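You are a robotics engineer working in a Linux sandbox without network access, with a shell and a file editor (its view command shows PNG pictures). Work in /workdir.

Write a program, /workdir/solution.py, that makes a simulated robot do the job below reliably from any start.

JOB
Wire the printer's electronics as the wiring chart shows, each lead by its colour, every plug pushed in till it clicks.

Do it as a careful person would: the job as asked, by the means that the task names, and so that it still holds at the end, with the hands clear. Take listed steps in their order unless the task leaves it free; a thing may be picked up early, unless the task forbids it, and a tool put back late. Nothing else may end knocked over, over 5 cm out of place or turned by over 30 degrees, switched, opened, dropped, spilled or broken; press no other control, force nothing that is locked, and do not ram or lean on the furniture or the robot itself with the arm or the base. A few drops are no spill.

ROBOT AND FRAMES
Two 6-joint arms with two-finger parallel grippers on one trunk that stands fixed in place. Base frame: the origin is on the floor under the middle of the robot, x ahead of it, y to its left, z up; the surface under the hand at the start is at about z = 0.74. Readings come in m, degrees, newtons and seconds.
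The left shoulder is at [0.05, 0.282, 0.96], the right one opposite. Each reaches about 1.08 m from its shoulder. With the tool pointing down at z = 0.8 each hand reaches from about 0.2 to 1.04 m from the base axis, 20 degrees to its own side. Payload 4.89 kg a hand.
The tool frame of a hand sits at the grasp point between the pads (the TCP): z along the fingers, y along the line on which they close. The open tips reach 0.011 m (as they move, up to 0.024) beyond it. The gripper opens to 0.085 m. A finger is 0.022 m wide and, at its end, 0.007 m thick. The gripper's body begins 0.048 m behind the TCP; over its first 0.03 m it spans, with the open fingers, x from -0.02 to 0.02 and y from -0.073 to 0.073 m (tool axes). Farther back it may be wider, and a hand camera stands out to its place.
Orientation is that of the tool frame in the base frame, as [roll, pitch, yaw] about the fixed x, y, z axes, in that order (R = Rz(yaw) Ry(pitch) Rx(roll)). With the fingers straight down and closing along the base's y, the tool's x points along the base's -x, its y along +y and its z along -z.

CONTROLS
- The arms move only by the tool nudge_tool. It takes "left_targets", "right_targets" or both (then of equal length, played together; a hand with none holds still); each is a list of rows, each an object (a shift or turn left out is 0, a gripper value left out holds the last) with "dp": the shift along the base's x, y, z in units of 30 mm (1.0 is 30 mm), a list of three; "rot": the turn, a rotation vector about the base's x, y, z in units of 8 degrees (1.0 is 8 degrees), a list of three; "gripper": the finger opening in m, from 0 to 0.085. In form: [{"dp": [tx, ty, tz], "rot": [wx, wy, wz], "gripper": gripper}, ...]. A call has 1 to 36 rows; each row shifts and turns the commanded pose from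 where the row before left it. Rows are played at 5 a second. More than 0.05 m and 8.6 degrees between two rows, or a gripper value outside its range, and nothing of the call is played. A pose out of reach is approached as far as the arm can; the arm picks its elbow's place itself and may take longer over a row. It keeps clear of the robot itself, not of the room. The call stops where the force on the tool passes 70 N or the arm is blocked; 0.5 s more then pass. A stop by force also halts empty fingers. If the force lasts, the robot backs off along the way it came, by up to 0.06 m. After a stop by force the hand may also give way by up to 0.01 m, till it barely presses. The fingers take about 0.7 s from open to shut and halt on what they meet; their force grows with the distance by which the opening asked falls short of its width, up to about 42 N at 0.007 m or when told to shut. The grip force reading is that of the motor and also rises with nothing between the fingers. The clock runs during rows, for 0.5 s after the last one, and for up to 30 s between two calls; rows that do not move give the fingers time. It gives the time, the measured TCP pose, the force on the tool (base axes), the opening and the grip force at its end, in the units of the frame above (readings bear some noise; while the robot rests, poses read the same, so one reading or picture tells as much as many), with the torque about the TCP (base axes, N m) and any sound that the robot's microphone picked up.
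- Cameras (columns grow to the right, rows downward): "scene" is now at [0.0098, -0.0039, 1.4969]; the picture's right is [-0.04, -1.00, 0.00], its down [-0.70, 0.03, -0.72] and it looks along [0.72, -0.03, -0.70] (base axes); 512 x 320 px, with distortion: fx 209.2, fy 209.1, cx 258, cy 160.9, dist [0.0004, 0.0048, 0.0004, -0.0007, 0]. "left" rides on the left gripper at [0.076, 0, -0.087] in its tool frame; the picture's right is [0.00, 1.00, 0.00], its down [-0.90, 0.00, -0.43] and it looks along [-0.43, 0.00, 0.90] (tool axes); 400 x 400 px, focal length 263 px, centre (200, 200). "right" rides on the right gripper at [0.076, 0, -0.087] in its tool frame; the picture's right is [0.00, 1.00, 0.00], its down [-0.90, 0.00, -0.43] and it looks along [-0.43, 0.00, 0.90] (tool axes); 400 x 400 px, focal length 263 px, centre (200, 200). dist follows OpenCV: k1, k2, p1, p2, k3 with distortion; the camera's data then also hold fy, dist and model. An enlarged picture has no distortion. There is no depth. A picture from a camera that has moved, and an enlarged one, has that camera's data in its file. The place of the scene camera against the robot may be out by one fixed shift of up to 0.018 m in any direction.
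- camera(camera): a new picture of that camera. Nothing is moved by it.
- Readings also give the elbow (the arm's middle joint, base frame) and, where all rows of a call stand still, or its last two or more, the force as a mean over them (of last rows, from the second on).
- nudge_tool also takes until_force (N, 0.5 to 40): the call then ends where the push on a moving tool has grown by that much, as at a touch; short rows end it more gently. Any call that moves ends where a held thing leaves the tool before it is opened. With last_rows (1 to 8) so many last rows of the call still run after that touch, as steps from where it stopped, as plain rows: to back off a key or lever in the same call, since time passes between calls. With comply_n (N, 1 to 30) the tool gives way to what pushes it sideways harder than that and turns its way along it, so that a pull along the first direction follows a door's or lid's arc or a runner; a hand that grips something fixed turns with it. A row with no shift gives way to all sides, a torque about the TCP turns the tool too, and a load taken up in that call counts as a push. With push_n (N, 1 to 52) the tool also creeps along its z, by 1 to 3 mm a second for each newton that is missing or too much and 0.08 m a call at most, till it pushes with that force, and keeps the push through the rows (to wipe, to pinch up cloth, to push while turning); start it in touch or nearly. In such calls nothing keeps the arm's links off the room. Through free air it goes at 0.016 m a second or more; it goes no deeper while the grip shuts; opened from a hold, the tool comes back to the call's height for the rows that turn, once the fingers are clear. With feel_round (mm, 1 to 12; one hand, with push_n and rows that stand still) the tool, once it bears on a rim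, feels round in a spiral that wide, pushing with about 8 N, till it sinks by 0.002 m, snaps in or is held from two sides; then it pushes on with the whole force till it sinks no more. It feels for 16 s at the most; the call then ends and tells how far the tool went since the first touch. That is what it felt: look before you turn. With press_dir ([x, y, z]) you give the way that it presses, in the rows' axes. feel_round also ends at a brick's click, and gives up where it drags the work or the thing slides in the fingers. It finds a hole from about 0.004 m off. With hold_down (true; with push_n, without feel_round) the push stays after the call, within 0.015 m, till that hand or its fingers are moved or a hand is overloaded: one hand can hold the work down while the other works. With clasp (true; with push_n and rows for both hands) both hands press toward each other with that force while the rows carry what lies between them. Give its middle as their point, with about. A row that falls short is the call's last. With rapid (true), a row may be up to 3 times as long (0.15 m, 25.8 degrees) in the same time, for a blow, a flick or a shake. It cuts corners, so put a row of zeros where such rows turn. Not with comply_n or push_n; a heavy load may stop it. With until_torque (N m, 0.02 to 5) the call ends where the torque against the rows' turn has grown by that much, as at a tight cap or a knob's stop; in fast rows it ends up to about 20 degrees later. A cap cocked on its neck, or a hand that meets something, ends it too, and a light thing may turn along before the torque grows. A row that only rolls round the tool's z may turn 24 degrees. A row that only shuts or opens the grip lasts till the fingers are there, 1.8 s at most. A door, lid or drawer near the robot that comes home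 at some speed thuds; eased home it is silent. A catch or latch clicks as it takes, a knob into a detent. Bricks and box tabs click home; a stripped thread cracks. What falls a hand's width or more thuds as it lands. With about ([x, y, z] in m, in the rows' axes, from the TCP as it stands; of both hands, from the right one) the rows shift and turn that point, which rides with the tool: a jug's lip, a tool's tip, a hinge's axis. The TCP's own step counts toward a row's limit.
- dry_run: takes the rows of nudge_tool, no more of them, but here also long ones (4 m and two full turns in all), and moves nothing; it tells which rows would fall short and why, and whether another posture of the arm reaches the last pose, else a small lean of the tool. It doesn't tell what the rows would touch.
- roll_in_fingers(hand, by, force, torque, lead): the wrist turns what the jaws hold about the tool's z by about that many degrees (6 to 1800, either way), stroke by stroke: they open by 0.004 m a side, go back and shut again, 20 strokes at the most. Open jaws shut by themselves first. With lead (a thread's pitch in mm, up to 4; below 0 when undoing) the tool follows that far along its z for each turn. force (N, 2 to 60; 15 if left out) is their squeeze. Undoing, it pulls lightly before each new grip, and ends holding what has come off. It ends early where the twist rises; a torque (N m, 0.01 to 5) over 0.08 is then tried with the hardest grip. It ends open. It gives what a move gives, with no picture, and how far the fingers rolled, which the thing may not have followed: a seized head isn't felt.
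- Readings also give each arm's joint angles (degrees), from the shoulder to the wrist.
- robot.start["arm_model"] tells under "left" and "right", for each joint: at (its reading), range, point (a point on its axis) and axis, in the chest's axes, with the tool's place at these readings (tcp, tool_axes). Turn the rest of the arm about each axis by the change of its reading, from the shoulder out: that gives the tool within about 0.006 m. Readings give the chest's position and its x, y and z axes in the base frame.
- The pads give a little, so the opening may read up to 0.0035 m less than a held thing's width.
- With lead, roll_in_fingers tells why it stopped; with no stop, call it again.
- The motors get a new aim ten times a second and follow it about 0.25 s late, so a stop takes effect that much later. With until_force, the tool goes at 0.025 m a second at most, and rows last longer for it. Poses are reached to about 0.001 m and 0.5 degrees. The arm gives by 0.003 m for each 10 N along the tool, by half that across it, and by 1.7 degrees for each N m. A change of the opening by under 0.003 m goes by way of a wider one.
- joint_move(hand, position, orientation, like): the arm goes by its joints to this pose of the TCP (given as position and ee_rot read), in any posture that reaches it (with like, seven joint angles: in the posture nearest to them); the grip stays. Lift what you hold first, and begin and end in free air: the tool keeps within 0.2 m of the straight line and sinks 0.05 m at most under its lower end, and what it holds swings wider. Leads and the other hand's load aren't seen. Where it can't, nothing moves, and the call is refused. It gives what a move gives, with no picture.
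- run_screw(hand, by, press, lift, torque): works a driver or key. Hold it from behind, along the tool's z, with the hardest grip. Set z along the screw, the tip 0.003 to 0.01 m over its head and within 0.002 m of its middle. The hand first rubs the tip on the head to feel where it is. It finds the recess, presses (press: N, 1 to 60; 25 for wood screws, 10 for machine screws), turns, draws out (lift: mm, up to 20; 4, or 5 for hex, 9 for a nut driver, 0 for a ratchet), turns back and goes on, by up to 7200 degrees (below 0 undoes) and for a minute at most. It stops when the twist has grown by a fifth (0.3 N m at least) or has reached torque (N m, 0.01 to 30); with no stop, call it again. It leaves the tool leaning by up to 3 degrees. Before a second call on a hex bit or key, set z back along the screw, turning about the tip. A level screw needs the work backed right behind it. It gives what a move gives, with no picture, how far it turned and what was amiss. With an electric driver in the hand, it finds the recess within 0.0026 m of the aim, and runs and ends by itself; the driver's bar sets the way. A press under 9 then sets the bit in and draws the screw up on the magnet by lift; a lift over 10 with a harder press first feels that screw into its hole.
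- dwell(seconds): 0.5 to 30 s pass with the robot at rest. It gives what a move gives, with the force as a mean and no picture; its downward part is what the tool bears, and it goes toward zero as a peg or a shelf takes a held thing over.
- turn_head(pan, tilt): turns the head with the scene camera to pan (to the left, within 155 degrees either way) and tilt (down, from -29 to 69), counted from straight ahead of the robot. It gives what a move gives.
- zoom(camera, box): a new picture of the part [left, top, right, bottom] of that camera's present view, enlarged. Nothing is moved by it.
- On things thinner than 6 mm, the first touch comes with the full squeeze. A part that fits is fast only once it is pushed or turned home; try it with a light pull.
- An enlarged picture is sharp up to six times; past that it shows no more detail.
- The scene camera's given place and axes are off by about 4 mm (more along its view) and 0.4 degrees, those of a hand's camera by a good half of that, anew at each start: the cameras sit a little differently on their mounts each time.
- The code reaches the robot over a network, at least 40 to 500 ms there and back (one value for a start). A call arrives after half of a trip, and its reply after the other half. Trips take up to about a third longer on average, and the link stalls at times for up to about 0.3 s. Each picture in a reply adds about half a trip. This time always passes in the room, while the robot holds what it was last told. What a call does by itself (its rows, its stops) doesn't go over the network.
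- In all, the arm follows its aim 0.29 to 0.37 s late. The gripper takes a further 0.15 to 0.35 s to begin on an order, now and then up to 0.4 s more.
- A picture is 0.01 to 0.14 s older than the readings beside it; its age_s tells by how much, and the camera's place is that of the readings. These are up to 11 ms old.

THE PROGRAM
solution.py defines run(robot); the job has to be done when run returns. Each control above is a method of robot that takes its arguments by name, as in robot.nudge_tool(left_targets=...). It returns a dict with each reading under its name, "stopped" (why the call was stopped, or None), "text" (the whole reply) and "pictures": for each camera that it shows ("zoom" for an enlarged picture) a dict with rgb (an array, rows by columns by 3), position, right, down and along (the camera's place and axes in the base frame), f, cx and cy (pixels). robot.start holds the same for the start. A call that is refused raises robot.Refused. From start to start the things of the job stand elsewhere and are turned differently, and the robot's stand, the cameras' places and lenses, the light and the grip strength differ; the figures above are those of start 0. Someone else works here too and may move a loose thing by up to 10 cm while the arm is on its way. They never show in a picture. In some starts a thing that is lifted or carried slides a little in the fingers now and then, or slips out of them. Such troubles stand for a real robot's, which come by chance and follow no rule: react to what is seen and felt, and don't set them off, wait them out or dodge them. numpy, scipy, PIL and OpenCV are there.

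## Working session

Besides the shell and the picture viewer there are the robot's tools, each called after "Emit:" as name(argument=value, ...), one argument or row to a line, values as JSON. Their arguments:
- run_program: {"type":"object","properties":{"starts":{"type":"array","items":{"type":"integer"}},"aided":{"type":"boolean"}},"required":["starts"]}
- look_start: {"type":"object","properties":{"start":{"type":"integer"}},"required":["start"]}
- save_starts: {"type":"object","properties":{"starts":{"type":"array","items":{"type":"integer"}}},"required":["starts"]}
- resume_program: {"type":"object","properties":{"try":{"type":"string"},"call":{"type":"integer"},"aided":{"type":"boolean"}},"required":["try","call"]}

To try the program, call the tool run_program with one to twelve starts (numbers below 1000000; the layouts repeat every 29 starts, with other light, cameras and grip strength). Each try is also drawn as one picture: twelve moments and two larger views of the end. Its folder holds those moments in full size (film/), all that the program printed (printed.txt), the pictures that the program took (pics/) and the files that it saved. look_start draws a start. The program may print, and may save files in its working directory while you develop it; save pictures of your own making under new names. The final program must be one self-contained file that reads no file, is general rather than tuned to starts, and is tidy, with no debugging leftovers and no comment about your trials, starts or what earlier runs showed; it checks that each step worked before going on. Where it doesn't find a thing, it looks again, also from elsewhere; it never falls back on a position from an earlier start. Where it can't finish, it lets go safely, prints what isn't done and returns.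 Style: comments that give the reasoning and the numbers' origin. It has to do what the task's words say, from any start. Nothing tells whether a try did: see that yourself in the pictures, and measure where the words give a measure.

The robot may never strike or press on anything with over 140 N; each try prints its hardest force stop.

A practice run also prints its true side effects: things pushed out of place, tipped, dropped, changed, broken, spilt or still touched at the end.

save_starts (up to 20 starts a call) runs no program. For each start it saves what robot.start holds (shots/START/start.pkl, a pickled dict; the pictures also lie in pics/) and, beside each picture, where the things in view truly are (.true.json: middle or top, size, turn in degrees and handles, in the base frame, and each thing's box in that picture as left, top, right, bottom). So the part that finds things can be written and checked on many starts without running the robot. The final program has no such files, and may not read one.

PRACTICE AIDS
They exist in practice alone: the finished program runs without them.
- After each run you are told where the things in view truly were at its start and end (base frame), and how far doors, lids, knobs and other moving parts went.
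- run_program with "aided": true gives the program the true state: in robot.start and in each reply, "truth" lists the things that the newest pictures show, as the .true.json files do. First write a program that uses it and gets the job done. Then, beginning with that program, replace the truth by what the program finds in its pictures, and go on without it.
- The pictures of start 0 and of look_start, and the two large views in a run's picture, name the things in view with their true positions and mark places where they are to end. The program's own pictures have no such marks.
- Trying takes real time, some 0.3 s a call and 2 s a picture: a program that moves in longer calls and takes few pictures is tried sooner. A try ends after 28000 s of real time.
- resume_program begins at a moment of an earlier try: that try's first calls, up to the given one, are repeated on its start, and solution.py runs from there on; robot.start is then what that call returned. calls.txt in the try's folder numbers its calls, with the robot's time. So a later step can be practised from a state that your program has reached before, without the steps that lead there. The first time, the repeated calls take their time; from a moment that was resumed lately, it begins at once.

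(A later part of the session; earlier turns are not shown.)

```bash
cd /workdir/dev; cat p1_base.py
```

```text
from dataclasses import dataclass
from functools import cache

import cv2
import numpy as np
from scipy import ndimage
from scipy.optimize import least_squares
from scipy.spatial.transform import Rotation
import pickle, time  #DBG
np.set_printoptions(precision=4, suppress=True, linewidth=200)  #DBG
LOG = None  #DBG
def log(*a):  #DBG
    global LOG  #DBG
    if LOG is None: LOG = open("log.txt", "w")  #DBG
    print(*a, file=LOG); LOG.flush()  #DBG
def keep(name, obj):  #DBG
    pickle.dump(obj, open(name + ".pkl", "wb"))  #DBG

TABLE = 0.74
HANDS = ("left", "right")
CAMERAS = ("scene", *HANDS)
SIDE = {"left": 1, "right": -1}
OTHER = {"left": "right", "right": "left"}
UP = np.array([0.0, 0.0, 1.0])

# The board's frame: origin in the mouth of the controller's middle socket, x into the
# sockets, y to the left.  Its dimensions were triangulated with the hand cameras.
MOUTH_HEIGHT = 0.044
SOCKET_Y = {"Y MOTOR": 0.300, "RELAY": 0.235, "X MOTOR": 0.170, "HEAT": 0.080, "Y": 0.040,
            "X": 0.0, "EXT": -0.040, "Z": -0.080, "Z MOTOR": -0.170, "EXTRUDER": -0.255}
WHITE_SOCKETS = ("Y MOTOR", "X MOTOR", "Y", "X", "Z", "Z MOTOR")
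# The chart's rows from the top; which colour of lead joins each pair is read from it.
CHART_ROWS = (("X", "X MOTOR"), ("Y", "Y MOTOR"), ("Z", "Z MOTOR"), ("EXT", "EXTRUDER"), ("HEAT", "RELAY"))
COLOURS = ("red", "green", "blue", "yellow", "black")


# ---------------------------------------------------------------- geometry

def frame(yaw, pitch=0.0, roll=0.0):
    """Axes that point along yaw, nose up by pitch, rolled about their own x."""
    turns = np.radians([yaw, pitch, roll])
    (cy, cp, cr), (sy, sp, sr) = np.cos(turns), np.sin(turns)
    level = np.array([[cy * cp, -sy, -cy * sp], [sy * cp, cy, -sy * sp], [sp, 0, cp]])
    return level @ np.array([[1, 0, 0], [0, cr, -sr], [0, sr, cr]])


def angles(axes):
    """The yaw, pitch and roll from which frame() builds these axes."""
    return np.degrees([np.arctan2(axes[1, 0], axes[0, 0]), np.arcsin(np.clip(axes[2, 0], -1, 1)),
                       np.arctan2(axes[2, 1], axes[2, 2])])


def heading(direction):
    return np.degrees(np.arctan2(direction[1], direction[0]))


def wrap(degrees):
    return (degrees + 180.0) % 360.0 - 180.0


class Pose:
    """A place and axes in the base frame; a * b is the pose b given in a's axes."""

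    def __init__(self, place, axes=None):
        self.place = np.array(place, float)
        self.axes = np.eye(3) if axes is None else axes

    def __mul__(self, other):
        return Pose(self.at(other.place), self.axes @ other.axes)

    def inverse(self):
        return Pose(-self.place @ self.axes, self.axes.T)

    def at(self, points):
        return self.place + np.asarray(points, float) @ self.axes.T

    def local(self, points):
        return (np.asarray(points, float) - self.place) @ self.axes

    def shifted(self, by):
        return Pose(self.place + by, self.axes)

    @property
    def yaw(self):
        return angles(self.axes)[0]
    def __repr__(self):  #DBG
        return "[%.4f %.4f %.4f | %.1f %.1f %.1f]" % (*self.place, *angles(self.axes))  #DBG


# A hand's Pose has x forward (away from its camera), z up the fingers and y on the closing
# line, so that frame(0) is "fingers down, camera towards the robot".
TOOL_AXES = np.diag([-1.0, 1.0, -1.0])


# ---------------------------------------------------------------- pictures

class View:
    """A picture with its camera's pose (x right, y down, z along the view)."""

    def __init__(self, picture):
        self.rgb = picture["rgb"]
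        self.given = Pose(picture["position"],
                          np.array([picture["right"], picture["down"], picture["along"]]).T)
        self.pose = self.given
        self.f = picture["f"]
        self.free_rows = len(self.rgb)  # Rows above the camera's own fingers.
        # The given centre counts from the pixels' corner, OpenCV from their middle.
        self.centre = np.array([picture["cx"], picture["cy"]]) - 0.5

    def correct(self, error):
        """Applies a camera's mounting error: a shift (m) and a turn (rad) in its own axes."""
        self.pose = self.given * Pose(error[:3], Rotation.from_rotvec(error[3:]).as_matrix())
        return self

    def project(self, points):
        q = self.pose.local(points)
        return self.centre + self.f * q[..., :2] / np.maximum(q[..., 2:], 1e-3)

    def shows(self, points, margin=0):
        uv = self.project(points)
        return np.all((uv >= margin) & (uv < np.array(self.rgb.shape[1::-1]) - 1 - margin), -1)

    def box_round(self, points):
        """The zoom box that holds these points, at most six times enlarged."""
        size = np.array(self.rgb.shape[1::-1], float)
        uv = np.clip(self.project(points), 0, size)
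        half = size / 2 * np.clip((np.ptp(uv, axis=0) / size).max(), 1 / 6, 1)
        middle = np.clip((uv.min(0) + uv.max(0)) / 2, half, size - half)
        return [int(round(v)) for v in (*(middle - half), *(middle + half))]

    def flatten(self, origin, column_step, row_step, size, image=None):
        """The picture laid on a plane: pixel (c, r) shows origin + c * column_step + r * row_step."""
        lens = np.array([[self.f, 0, self.centre[0]], [0, self.f, self.centre[1]], [0, 0, 1]])
        plane = np.array([column_step, row_step, origin - self.pose.place]).T
        return cv2.warpPerspective(self.rgb if image is None else image,
                                   lens @ self.pose.axes.T @ plane, size,
                                   flags=cv2.INTER_LINEAR | cv2.WARP_INVERSE_MAP)


def tint(rgb):
    """Log red/green, log blue/green and log brightness: light and colour cast only add to these."""
    logs = np.log(np.asarray(rgb, np.float32) + 4)
    return np.stack([logs[..., 0] - logs[..., 1], logs[..., 2] - logs[..., 1], logs.mean(-1)], -1)


def box_corners(low, high):
    return np.array([[x, y, z] for x in (low[0], high[0]) for y in (low[1], high[1])
                     for z in (low[2], high[2])])


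# ---------------------------------------------------------------- the robot

# From the hand's TCP: its camera, and its fingertips at openings up to 0.03 m.
CAMERA_PLACE = np.array([-0.0757, 0.0, 0.0870])
FINGERTIP = 0.0242
FIRST_JOINT = {hand: np.array([0.06, 0.42 * SIDE[hand], 0.96]) for hand in HANDS}
REST = {"dp": [0, 0, 0]}


def arm_posture(hand, pose):
    """How far the arm is stretched (1 = straight), the last joint's angle and the forearm's end.

    The lengths are those of robot.start["arm_model"]."""
    wrist = pose.at([0, 0, 0.142]) - FIRST_JOINT[hand]
    bearing = np.arctan2(wrist[1], wrist[0]) + SIDE[hand] * np.arcsin(
        min(1.0, 0.134 / np.hypot(wrist[0], wrist[1])))
    across = np.array([-np.sin(bearing), np.cos(bearing), 0])
    link = np.cross(across, pose.axes[:, 2])
    link /= np.linalg.norm(link)
    span = wrist + 0.1 * (pose.axes[:, 2] - link)
    span -= (span @ across) * across
    last_joint = np.degrees(np.arctan2(-link @ pose.axes[:, 1], link @ pose.axes[:, 0]))
    return np.linalg.norm(span) / 0.817, last_joint, FIRST_JOINT[hand] + span


def way_between(hand, begin, goal, step):
    """Poses on the straight line to the goal, at most step (m) and 8 degrees apart."""
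    first = angles(begin.axes)
    change = wrap(angles(goal.axes) - first)
    # The last joint ends at 175 degrees either way, so it may have to go the long way round.
    joint_change = arm_posture(hand, goal)[1] - arm_posture(hand, begin)[1]
    change[0] += 360 * round((joint_change - change[0]) / 360)
    shift = goal.place - begin.place
    turn = np.hypot(abs(change[0]) + abs(change[2]) / 2, np.hypot(change[1], change[2]))
    count = max(1, int(np.ceil(max(np.linalg.norm(shift) / step, turn / 8))))
    return [Pose(begin.place + shift * part, frame(*(first + change * part)))
            for part in np.arange(1, count + 1) / count]


def row_between(begin, goal, gain=1.0):
    """The row for nudge_tool, whose units are 30 mm and 8 degrees."""
    turn = Rotation.from_matrix(goal.axes @ begin.axes.T).as_rotvec(degrees=True)
    return {"dp": list(gain * (goal.place - begin.place) / 0.03), "rot": list(gain * turn / 8)}


class Robot:
    """The robot's controls in terms of poses, with the latest readings."""

    # Out of the scene camera's view and the other arm's way; a wall stands on the left.
    HOME = {"left": Pose([0.46, 0.36, 1.2]), "right": Pose([0.46, -0.46, 1.2])}

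    def __init__(self, robot):
        self.robot = robot
        self.readings = dict(robot.start)
        self.sounds = []
        self.wall = np.inf
        self.errors = {camera: np.zeros(6) for camera in CAMERAS}
        self.whole = {camera: View(p) for camera, p in robot.start["pictures"].items()}
        self.mounts = {hand: Pose(CAMERA_PLACE, self.pose(hand).axes.T @ self.whole[hand].given.axes)
                       for hand in HANDS}
        self.offsets = {hand: [self.whole[hand].given.place - self.pose(hand).at(CAMERA_PLACE)] for hand in HANDS}
        self.count = 0  #DBG

    def pose(self, hand):
        tool = Rotation.from_euler("xyz", self.readings[hand + "_ee_rot"], degrees=True)
        return Pose(self.readings[hand + "_position"], tool.as_matrix() @ TOOL_AXES)

    def opening(self, hand):
        return self.readings[hand + "_opening"]

    def force(self, hand):
        return np.array(self.readings[hand + "_wrist_force"])

    def reaches(self, hand, pose):
        """Whether an arm gets to a pose, clear of the table, the wall and the other hand at its home."""
        stretch, last_joint, forearm = arm_posture(hand, pose)
        arm = np.concatenate([np.linspace(FIRST_JOINT[hand], forearm, 8), pose.at([[0, 0, 0], [0, 0, 0.24]])])
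        apart = np.linalg.norm((arm - self.HOME[OTHER[hand]].place)[:, :2], axis=1).min()
        return (0.35 < stretch < 0.98 and abs(last_joint) < 170 and apart > 0.2
                and forearm[1] < self.wall - 0.07 and forearm[2] > TABLE + 0.1)

    def note(self, reply):
        self.count += 1  #DBG
        self.readings.update(reply)
        self.sounds += [line[6:].strip() for line in reply["text"].splitlines() if line.startswith("heard:")]
        return reply

    def heard(self, sound):
        """Whether the microphone has picked up this sound since it was last asked about."""
        found = any(sound in line for line in self.sounds)
        self.sounds = [line for line in self.sounds if sound not in line]
        return found

    def play(self, hand, rows, **options):
        """Plays rows, 36 to a call.  Returns why it stopped early, or None."""
        for first in range(0, len(rows), 36):
            try:
                reply = self.note(self.robot.nudge_tool(**{hand + "_targets": rows[first:first + 36]}, **options))
            except self.robot.Refused as refusal:
                log("   REFUSED", refusal)  #DBG
                return str(refusal)
            log("   #%d t=%.1f" % (self.count, reply["t"]), hand, len(rows), self.pose(hand), "F", self.force(hand), "open", self.opening(hand), options or "", [l[:150] for l in reply["text"].split("\n") if not l.startswith(("left_", "right_", "t:", "chest", "head", "left j", "right j"))] or "")  #DBG
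            if reply["stopped"]:
                return reply["stopped"]
        return None

    def move(self, hand, *goals, step=0.045, opening=None, **options):
        """Moves through the goal poses on straight lines.  Returns whether it got there."""
        poses = [self.pose(hand)]
        for goal in goals:
            poses += way_between(hand, poses[-1], goal, step)
        rows = [row_between(a, b) for a, b in zip(poses, poses[1:])]
        if opening is not None:
            rows[0]["gripper"] = opening
        # The row of rest lets the arm, which follows 0.35 s late, stand still before a picture.
        stopped = self.play(hand, rows + [REST], **options)
        return not stopped and np.linalg.norm(goals[-1].place - self.pose(hand).place) < 0.008

    def settle(self, hand, goal, axes=np.eye(3), tolerance=0.0005):
        """Works off what is left of the way to the goal along the given axes (rows).

        The arm follows in steps of about 1 mm, so the later corrections are damped."""
        for gain in (1.0, 0.7, 0.6, 0.6, 0.5):
            now = self.pose(hand)
            turn = Rotation.from_matrix(goal.axes @ now.axes.T).magnitude()
            if np.abs(axes @ (goal.place - now.place)).max() < tolerance and turn < np.radians(0.7):
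                break
            self.play(hand, [row_between(now, goal, gain)])

    def grip(self, hand, opening):
        """Sets the fingers and waits for them; they may take 0.75 s to begin."""
        self.play(hand, [{"gripper": opening}, REST, REST])
        return self.opening(hand)

    def dwell(self, seconds):
        self.note(self.robot.dwell(seconds=seconds))

    def picture(self, camera, points, tag=""):
        """An enlarged picture of the part of the camera's view that holds these points."""
        whole = self.whole[camera]
        if camera != "scene":
            whole.given = self.pose(camera) * self.mounts[camera]
        box = whole.correct(self.errors[camera]).box_round(points)
        reply = self.note(self.robot.zoom(camera=camera, box=box))
        view = View(reply["pictures"]["zoom"])
        if camera != "scene":
            # A hand camera's given place lies a steady millimetre or so off the tool's reading.
            self.offsets[camera].append(view.given.place - whole.given.place)
            view.given = view.given.shifted(-np.median(self.offsets[camera], 0))
            finger = self.pose(camera).at([-0.012, 0, -FINGERTIP - 0.001])
            view.free_rows = max(0, int(view.correct(self.errors[camera]).project(finger)[1]))
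        log("   #%d picture" % self.count, camera, tag, box, list(reply) if self.count < 5 else "")  #DBG
        keep("v%04d_%s" % (self.count, tag), dict(picture={**reply["pictures"]["zoom"], "position": view.given.place}, free_rows=view.free_rows, camera=camera, error=self.errors[camera], tool=None if camera == "scene" else (self.pose(camera).place, self.pose(camera).axes), truth=reply.get("truth")))  #DBG
        return view.correct(self.errors[camera])

    def turn_head(self, pan, tilt):
        self.note(self.robot.turn_head(pan=pan, tilt=tilt))
        self.whole["scene"] = View(self.note(self.robot.camera(camera="scene"))["pictures"]["scene"])

    def aim(self, hand, target, yaw, slope, distance, lead=0.0):
        """The hand pose whose camera sees target from that distance, looking down by slope.

        lead turns the fingers away from the target, so that they cover less of its surroundings."""
        camera = self.mounts[hand]
        camera_slope = np.degrees(np.arcsin(-camera.axes[2, 2]))
        axes = frame(yaw, camera_slope - slope + lead)
        return Pose(target - distance * frame(yaw, -slope)[:, 0] - axes @ camera.place, axes)

    def park(self, hand):
        """Lifts the hand clear of the leads and takes it home; the fingers open wide, so that they take nothing along."""
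        now = self.pose(hand)
        if now.place[2] < TABLE + 0.07:
            self.move(hand, now.shifted(0.035 * UP), step=0.02)
        # An arm at full stretch can't rise straight up; it then draws in first, or goes on from where it got to.
        inward = frame(heading(FIRST_JOINT[hand] - now.place))[:, 0]
        for rise, draw in ((0.16, 0), (0.16, 0.06), (0, 0)):
            now = self.pose(hand)
            if np.linalg.norm(now.place - self.HOME[hand].place) < 0.05:
                break
            clear = now.shifted(UP * max(0, TABLE + rise - now.place[2]) + draw * inward)
            self.move(hand, clear, self.HOME[hand], opening=0.04)
```

```bash
cd /workdir/dev; cat p5_act.py
```

```text
# ---------------------------------------------------------------- the work

class Mishap(Exception):
    """A step didn't work; the fingers hold nothing."""


class Wiring(Planner):
    """Carries out the steps, and checks each."""

    def __init__(self, bot, board, chart):
        super().__init__(bot, board, chart)
        self.colours = {name: colour for colour, pair in chart.items() for name in pair}
        self.ground = None
        self.doubtful = set()   # Sockets whose plug may have been loosened.
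        self.pressed = set()    # Sockets whose plug was felt to be home since.

    def seat(self, name):
        return socket_pose(self.board, name) * Pose([-BODY_END, 0, 0])

    def on_table(self, views):
        return Ground(views, self.table.shifted(CABLE_RADIUS * UP), [-0.47, -0.6], [0.03, 0.62], 0.001, self.table)

    def survey(self):
        """Looks at the table with the scene camera.  Returns the sockets whose plug it doesn't see."""
        areas = [np.concatenate([box_corners([-0.44, y - 0.22, 0], [0, y + 0.22, 0]), [[0, y - 0.1, 0.06], [0, y + 0.1, 0.06]]])
                 for y in (-0.22, 0.25)]
        views = [self.bot.picture("scene", self.table.at(area), "survey") for area in areas]
        self.ground = self.on_table(views)
        row = Ground(views, self.board, [-0.12, -0.31], [0.01, 0.35], 0.001, chroma=self.ground.chroma)
        return {name for name in self.plugged if not row.shows_plug(self.colours[name], self.seat(name))}

    def search(self):
        """Looks for a step with the hand cameras, part by part of the table.  None if there is none."""
        for x in (-0.1, -0.3):
            for y in (0.1, -0.1, 0.35, -0.35):
                hand, target = "left" if y > 0 else "right", self.table.at([x, y, 0])
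                pose = self.bot.aim(hand, target, self.board.yaw, 60, 0.42, 10)
                if self.bot.reaches(hand, pose) and self.bot.move(hand, pose):
                    view = self.bot.picture(hand, target + box_corners([-0.2, -0.22, 0], [0.2, 0.22, 0]), "search")
                    self.bot.park(hand)
                    self.ground = self.on_table([view])
                    step = self.next_step(self.ground)
                    if step:
                        return step
        return None

    # Taking and leaving.

    def look(self, hand, pose, spot, opening):
        """Brings the hand to a pose, and returns what its camera sees round a spot on the table."""
        if not self.bot.move(hand, pose, opening=opening):
            raise Mishap("out of reach")
        view = self.bot.picture(hand, spot.at(box_corners([-0.045, -0.045, 0], [0.045, 0.045, 0])), "pre")
        return Ground([view], raised(spot, CABLE_RADIUS), [-0.06, -0.06], [0.06, 0.06], 0.0007, self.table)

    def inspect(self, step, opening):
        """Looks closely at a plug, from one side and from behind.  Returns its pose."""
        hand, colour, plug = step.hand, step.colour, step.thing
        # A plug that isn't quite as the survey showed it is looked at anew from where it is.
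        for _ in range(3):
            expected = levelled(plug)
            behind = look_pose(plug, step.tilt)
            # 0.08 m to the side gives 25 degrees of parallax and keeps the plug in the picture.
            beside = [behind.shifted(aside * expected.axes[:, 1] + 0.01 * UP) for aside in (0.08, -0.08, 0.05, -0.05)]
            beside = [pose for pose in beside if self.gets_to(hand, opening, pose, behind)]
            if not beside:
                raise Mishap("out of reach")
            grounds, roughs = [], [expected]
            for pose in (beside[0], behind):
                grounds.append(self.look(hand, pose, expected, opening))
                roughs.append(min(grounds[-1].plugs(colour, 2), default=None,
                                  key=lambda found: np.linalg.norm(found.place - roughs[-1].place)))
                if roughs[-1] is None or np.linalg.norm(roughs[-1].place - step.thing.place) > 0.035:
                    log("  seen", None, getattr(grounds[-1], "scores", None))  #DBG
                    raise Mishap("moved")
            plug = self.inspected[colour] = locate_plug(grounds, colour, roughs[1:])
            log("  seen", expected.inverse() * plug, grounds[-1].scores, self.truly(colour, plug))  #DBG
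            keep("e%04d" % self.bot.count, (colour, (expected.place, expected.axes)))  #DBG
            if np.linalg.norm((plug.place - expected.place)[:2]) < 0.02 and abs(wrap(plug.yaw - expected.yaw)) < 25:
                break
        return plug

    def lower(self, hand, goal, force, up=UP):
        """Goes down to the goal, the last 14 mm gently.  Returns how far above it something was touched."""
        self.bot.move(hand, goal.shifted(0.014 * up), step=0.02)
        self.bot.move(hand, goal, step=0.003, until_force=force)
        return (self.bot.pose(hand).place - goal.place) @ up

    def release(self, hand, colour):
        """Opens the fingers, and wider while a plug that its cable has turned stays wedged between them."""
        for opening in PLUG_WIDTH[colour] + PLUG_PLAY + np.array([0, 0.012, 0.024]):
            if self.bot.grip(hand, opening) < opening + 0.001:
                break

    def holds(self, hand, colour):
        return self.bot.opening(hand) > PLUG_WIDTH[colour] - 0.003

    def take_plug(self, step):
        """Grips a plug as it lies.  Returns its pose in the hand."""
        bot, hand, colour = self.bot, step.hand, step.colour
        opening = PLUG_WIDTH[colour] + PLUG_PLAY
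        plug = self.inspect(step, opening)
        grasp, up = plug_grasp(plug, step.tilt, opening), facing(plug).axes[:, 2]
        if not self.gets_to(hand, opening, grasp):
            raise Mishap("out of reach")
        # Fingers that stand on a cable still get half of the plug.
        above = self.lower(hand, grasp, 5, up)
        if above > 0.0055:
            raise Mishap("blocked")
        del self.inspected[colour]
        if above > 0.0015:
            bot.move(hand, bot.pose(hand).shifted(0.001 * up))
        width = bot.grip(hand, 0)
        log("  gripped", plug, width, "above %.4f" % above)  #DBG
        # The pads centre the plug and turn it square to them; its height and pitch stay.
        held = bot.pose(hand).inverse() * facing(plug)
        held = Pose(held.place * [1, 0, 1], frame(0, angles(held.axes)[1]))
        if -0.0025 < width - PLUG_WIDTH[colour] < 0.0012:
            return held
        # Across its narrow sides a flat plug measures 12 mm, and from edge to edge 20.
        if colour != "black" and 0.0105 < width < 0.021:
            self.roll_over(step, plug, held)
            raise Mishap("on its side")
        self.release(hand, colour)
        raise Mishap("missed")

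    def roll_over(self, step, plug, held):
        """Rolls the held plug from its side towards lying flat, and lets go just over the table.

        The shorter way comes first; as the cable may spring back, the ways take turns."""
        bot, hand = self.bot, step.hand
        opening = PLUG_WIDTH[step.colour] + PLUG_PLAY
        way = -np.sign(angles(plug.axes)[2]) * (-1) ** self.mishaps(step.colour, "on its side")
        for roll in way * np.array([60, 50, 40, -60, -50, -40, 0]):
            goal = levelled(plug) * Pose([0, 0, 0], frame(0, 0, roll)) * held.inverse()
            goal = goal.shifted(UP * over_table(goal, opening, 0.005))
            if self.gets_to(hand, opening, goal):
                break
        log("  roll_over", roll, goal)  #DBG
        bot.move(hand, bot.pose(hand).shifted(0.015 * UP), goal.shifted(0.01 * UP), goal, step=0.01)
        self.release(hand, step.colour)
        bot.move(hand, goal.shifted(0.03 * goal.axes[:, 2]), step=0.015)
        bot.move(hand, look_pose(plug, step.tilt))

    def lay_down(self, step, held, goal):
        """Lays the held plug on the table below the goal."""
        if self.holds(step.hand, step.colour):
            self.bot.move(step.hand, raised(goal) * held.inverse(), step=0.03)
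            self.lower(step.hand, raised(goal, PLUG_RADIUS - 0.001) * held.inverse(), 3)
        self.release(step.hand, step.colour)

    def give_up(self, step, held, why):
        """Lays the held plug down in the open, from where it can be taken anew."""
        plug = self.bot.pose(step.hand) * held
        rest = self.holds(step.hand, step.colour) and self.shift(
            self.ground, step.colour, plug, [(step.hand, step.tilt)], self.room(self.ground, step.colour))
        self.lay_down(step, held, rest.route[-1] if rest else levelled(step.thing))
        raise Mishap(why)

    def guard(self, colour):
        """Options that end a move where a lead catches on another, before 9 N pull a plug out.

        A lead that catches again and again has to be pulled free all the same."""
        return {"until_force": 4 + 2 * self.mishaps(colour, "caught")} if self.plugged else {}

    def bring(self, step):
        """Takes the plug along the step's route.  Returns its pose in the hand."""
        bot, hand, colour = self.bot, step.hand, step.colour
        held = self.take_plug(step)
        if not bot.move(hand, *(pose * held.inverse() for pose in step.route), step=0.03, **self.guard(colour)):
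            why = "caught" if self.holds(hand, colour) else "slipped out"
            self.lay_down(step, held, levelled(step.thing))
            raise Mishap(why)
        there = True
        if step.free_route:
            over, *down = (pose * held.inverse() for pose in step.free_route)
            there = bot.move(hand, over, step=0.02)
            # The hanging plug swings by up to 0.1 m, which dies away in 3 s.
            bot.dwell(4)
            there = there and bot.move(hand, *down, step=0.02)
        if not (there and self.holds(hand, colour)):
            self.give_up(step, held, "slipped out")
        return held

    # Plugging in.

    def still_aligned(self, step, held):
        """Whether the plug is in the fingers as it was taken; it is looked at over two backgrounds."""
        for again in (False, True):
            if again:
                self.bot.move(step.hand, self.bot.pose(step.hand).shifted(0.02 * (UP + self.board.axes[:, 0])))
            plug = self.bot.pose(step.hand) * held
            view = self.bot.picture(step.hand, plug.at(box_corners([-0.025, -0.012, -0.012], [0.01, 0.012, 0.012])), "held")
            keep("h%04d" % self.bot.count, (step.colour, (plug.place, plug.axes)))  #DBG
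            log("  held", self.truly(step.colour, plug))  #DBG
            if sits_right(view, step.colour, plug):
                return True
        return False

    def push(self, hand, distance):
        """Pushes inwards.  A plug slides in against 8 to 10 N, so at 18 N it is home or has missed the mouth."""
        row = {"dp": list(self.board.axes[:, 0] * 0.002 / 0.03)}
        return self.bot.play(hand, [row] * int(distance / 0.002), until_force=18)

    def insert(self, step):
        bot, hand, colour, name = self.bot, step.hand, step.colour, step.socket
        held = self.bring(step)
        # After three such regrips it is the look that errs, and the push has to tell.
        if self.mishaps(colour, "slid") % 4 < 3 and not self.still_aligned(step, held):
            self.give_up(step, held, "slid")
        _, near, close, seat = self.approach(colour, name)
        before = seat * Pose([-TIP_LENGTH[colour] - 0.003, 0, 0]) * held.inverse()
        bot.move(hand, near * held.inverse(), close * held.inverse(), step=0.02)
        bot.move(hand, before, step=0.01)
        if not self.holds(hand, colour):
            self.give_up(step, held, "slipped out")
        bot.settle(hand, before, seat.axes.T[1:])
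        bot.heard("snap")
        log("  before", np.round(seat.local((bot.pose(hand) * held).place) * 1000, 1))  #DBG
        self.push(hand, TIP_LENGTH[colour] + 0.011)
        clicked = at_once = bot.heard("snap")
        log("  pushed", np.round(seat.local((bot.pose(hand) * held).place) * 1000, 1), clicked)  #DBG
        if not clicked and self.holds(hand, colour):
            bot.play(hand, [REST] * 2, push_n=20, feel_round=4, press_dir=list(self.board.axes[:, 0]))
            clicked = bot.heard("snap")
            log("  felt", seat.inverse() * bot.pose(hand) * held, clicked)  #DBG
        if not clicked:
            bot.move(hand, bot.pose(hand).shifted(-0.03 * self.board.axes[:, 0]), step=0.004)
            bot.move(hand, raised(bot.pose(hand) * held) * held.inverse())
            self.give_up(step, held, "slid")
        self.release(hand, colour)
        self.plugged.add(name)
        self.pressed.discard(name)
        # One that had to be felt in may sit askew.
        if not at_once:
            self.doubtful.add(name)

    def press(self, name):
        """Grips a plug in its socket and pushes it home again; a socket found empty is open again."""
        colour = self.colours[name]
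        self.doubtful.discard(name)
        self.pressed.add(name)
        grasps = [(hand, grasp_pose(self.seat(name), tilt)) for tilt in TILTS for hand in HANDS]
        hand, grasp = min(grasps[:2], key=lambda g: arm_posture(*g)[0])
        self.bot.move(hand, grasp.shifted(0.07 * UP), opening=PLUG_WIDTH[colour] + PLUG_PLAY)
        if self.lower(hand, grasp, 3) < 0.006:
            self.bot.grip(hand, 0)
            if self.holds(hand, colour):
                self.push(hand, TIP_LENGTH[colour] + 0.006)
            else:
                self.plugged.discard(name)
            self.release(hand, colour)
        log("PRESS", name, name in self.plugged, self.bot.sounds)  #DBG
        self.bot.park(hand)

    def truly(self, colour, pose):  #DBG
        T = self.bot.readings.get("truth")  #DBG
        if not T or pose is None: return ""  #DBG
        out = []  #DBG
        for t in (T["things"] if isinstance(T, dict) else T):  #DBG
            if t["name"] == colour + " plug":  #DBG
                d = pose.local(t["centre"]) + [0.005 - TIP_LENGTH[colour] / 2, 0, 0]  #DBG
                if np.linalg.norm(d) < 0.03: out.append("%s y%d t%s z%s" % (np.round(d * 1000, 1), round(wrap(t.get("yaw", 0) + 90 - pose.yaw)), t.get("tilt"), t.get("foot_top_z")))  #DBG
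        return "TRUE %s" % out  #DBG

    # Other steps.

    def relay(self, step):
        held = self.bring(step)
        self.lay_down(step, held, (step.free_route or step.route)[-1])

    def tow(self, step):
        bot, hand = self.bot, step.hand
        opening = 2 * CABLE_RADIUS + CABLE_PLAY
        # A cable that arches over the table seems to lie to one side, except from right behind it.
        spot = step.thing
        for _ in range(3):
            expected = spot
            spot = self.look(hand, look_pose(expected, step.tilt), expected, opening).cable_at(step.colour, expected)
            log("  cable", spot and expected.inverse() * spot)  #DBG
            if spot is None or not self.can_pinch(hand, spot, step.tilt, opening - 0.004):
                raise Mishap("moved")
            if np.linalg.norm(spot.place - expected.place) < 0.005:
                break
        self.inspected.pop(step.colour, None)
        # The cable is so thin that the fingers have to stand on the table.
        if self.lower(hand, grasp_pose(spot, step.tilt, CABLE_RADIUS).shifted(-0.002 * UP), 2) > 0.005:
            raise Mishap("blocked")
        why = "missed"
        if bot.grip(hand, 0) > 0.0005:
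            now = bot.pose(hand)
            there = now.shifted(step.route[0].place - step.thing.place)
            drawn = bot.move(hand, now.shifted(0.025 * UP), there.shifted(0.025 * UP), there.shifted(0.004 * UP),
                             step=0.015, **self.guard(step.colour))
            why = None if drawn else "caught"
        bot.grip(hand, opening)
        if why:
            raise Mishap(why)

    def nudge(self, step):
        bot, hand = self.bot, step.hand
        plug = self.inspect(step, PLUG_WIDTH[step.colour] + PLUG_PLAY)
        correction = levelled(plug) * levelled(step.thing).inverse()
        begin, *onward = (grasp_pose(correction * pose, step.tilt) for pose in step.route)
        if not self.gets_to(hand, 0, begin, *onward):
            raise Mishap("out of reach")
        bot.move(hand, begin.shifted(0.05 * UP))
        bot.grip(hand, 0)
        if self.lower(hand, begin, 2) > 0.003:
            raise Mishap("blocked")
        del self.inspected[step.colour]
        if not bot.move(hand, *onward, step=0.005, until_force=4):
            bot.move(hand, begin, step=0.005, until_force=4)
            raise Mishap("blocked")

    def work(self):
        """Goes on till all is plugged in and seen to be; 60 steps are five times what that takes."""
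        for _ in range(60):
            began = time.process_time()  #DBG
            unseen = self.survey()
            keep("s%04d" % self.bot.count, dict(board=(self.board.place, self.board.axes), plugged=set(self.plugged), history=[({**vars(s), "thing": (s.thing.place, s.thing.axes), "route": [], "free_route": []}, m) for s, m in self.history]))  #DBG
            # A pop is a plug leaving its catch; it may still sit in the socket.
            if self.bot.heard("pop"):
                self.doubtful, self.pressed = set(self.plugged), set()
            all_in = len(self.plugged) == len(SOCKET_Y)
            suspects = (unseen - self.pressed) | (self.doubtful if all_in else set())
            for name in sorted(suspects, key=SOCKET_Y.get):
                self.press(name)
            if suspects:
                continue
            step = None if all_in else self.next_step(self.ground) or self.search()
            if step is None:
                return
            log("STEP #%d" % self.bot.count, step.kind, step.colour, step.hand, step.tilt, "cost %.2f" % step.cost, "thing", self.table.inverse() * step.thing, "goal", step.socket or self.table.inverse() * (step.free_route or step.route)[-1], "over", step.free_route and self.table.inverse() * step.free_route[0], "cpu %.1f" % (time.process_time() - began))  #DBG
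            try:
                {"insert": self.insert, "tow": self.tow, "nudge": self.nudge}.get(step.kind, self.relay)(step)
                self.history.append((step, None))
            except Mishap as mishap:
                self.history.append((step, str(mishap)))
            log("RESULT", step.kind, step.colour, self.history[-1][1] or "done")  #DBG
            self.bot.park(step.hand)


def run(robot):
    bot = Robot(robot)
    for hand in HANDS:
        bot.park(hand)
    # Where the board or the chart isn't made out, the head looks again in other directions.
    for pan in (None, 0, 20, -20):
        if pan is not None:
            bot.turn_head(pan, 42)
        board = measure_board(bot)
        chart = board and read_chart(bot, board)
        if chart:
            break
    else:
        print("Not done: the sockets or the chart could not be made out, and no lead is plugged in.")
        return
    wiring = Wiring(bot, board, chart)
    wiring.work()
    missing = [f"{colour} lead to {name}" for colour in COLOURS for name in wiring.open_sockets(colour)]
    print("Not done: " + ", ".join(missing) + "." if missing else "All ten plugs have clicked in.")
```

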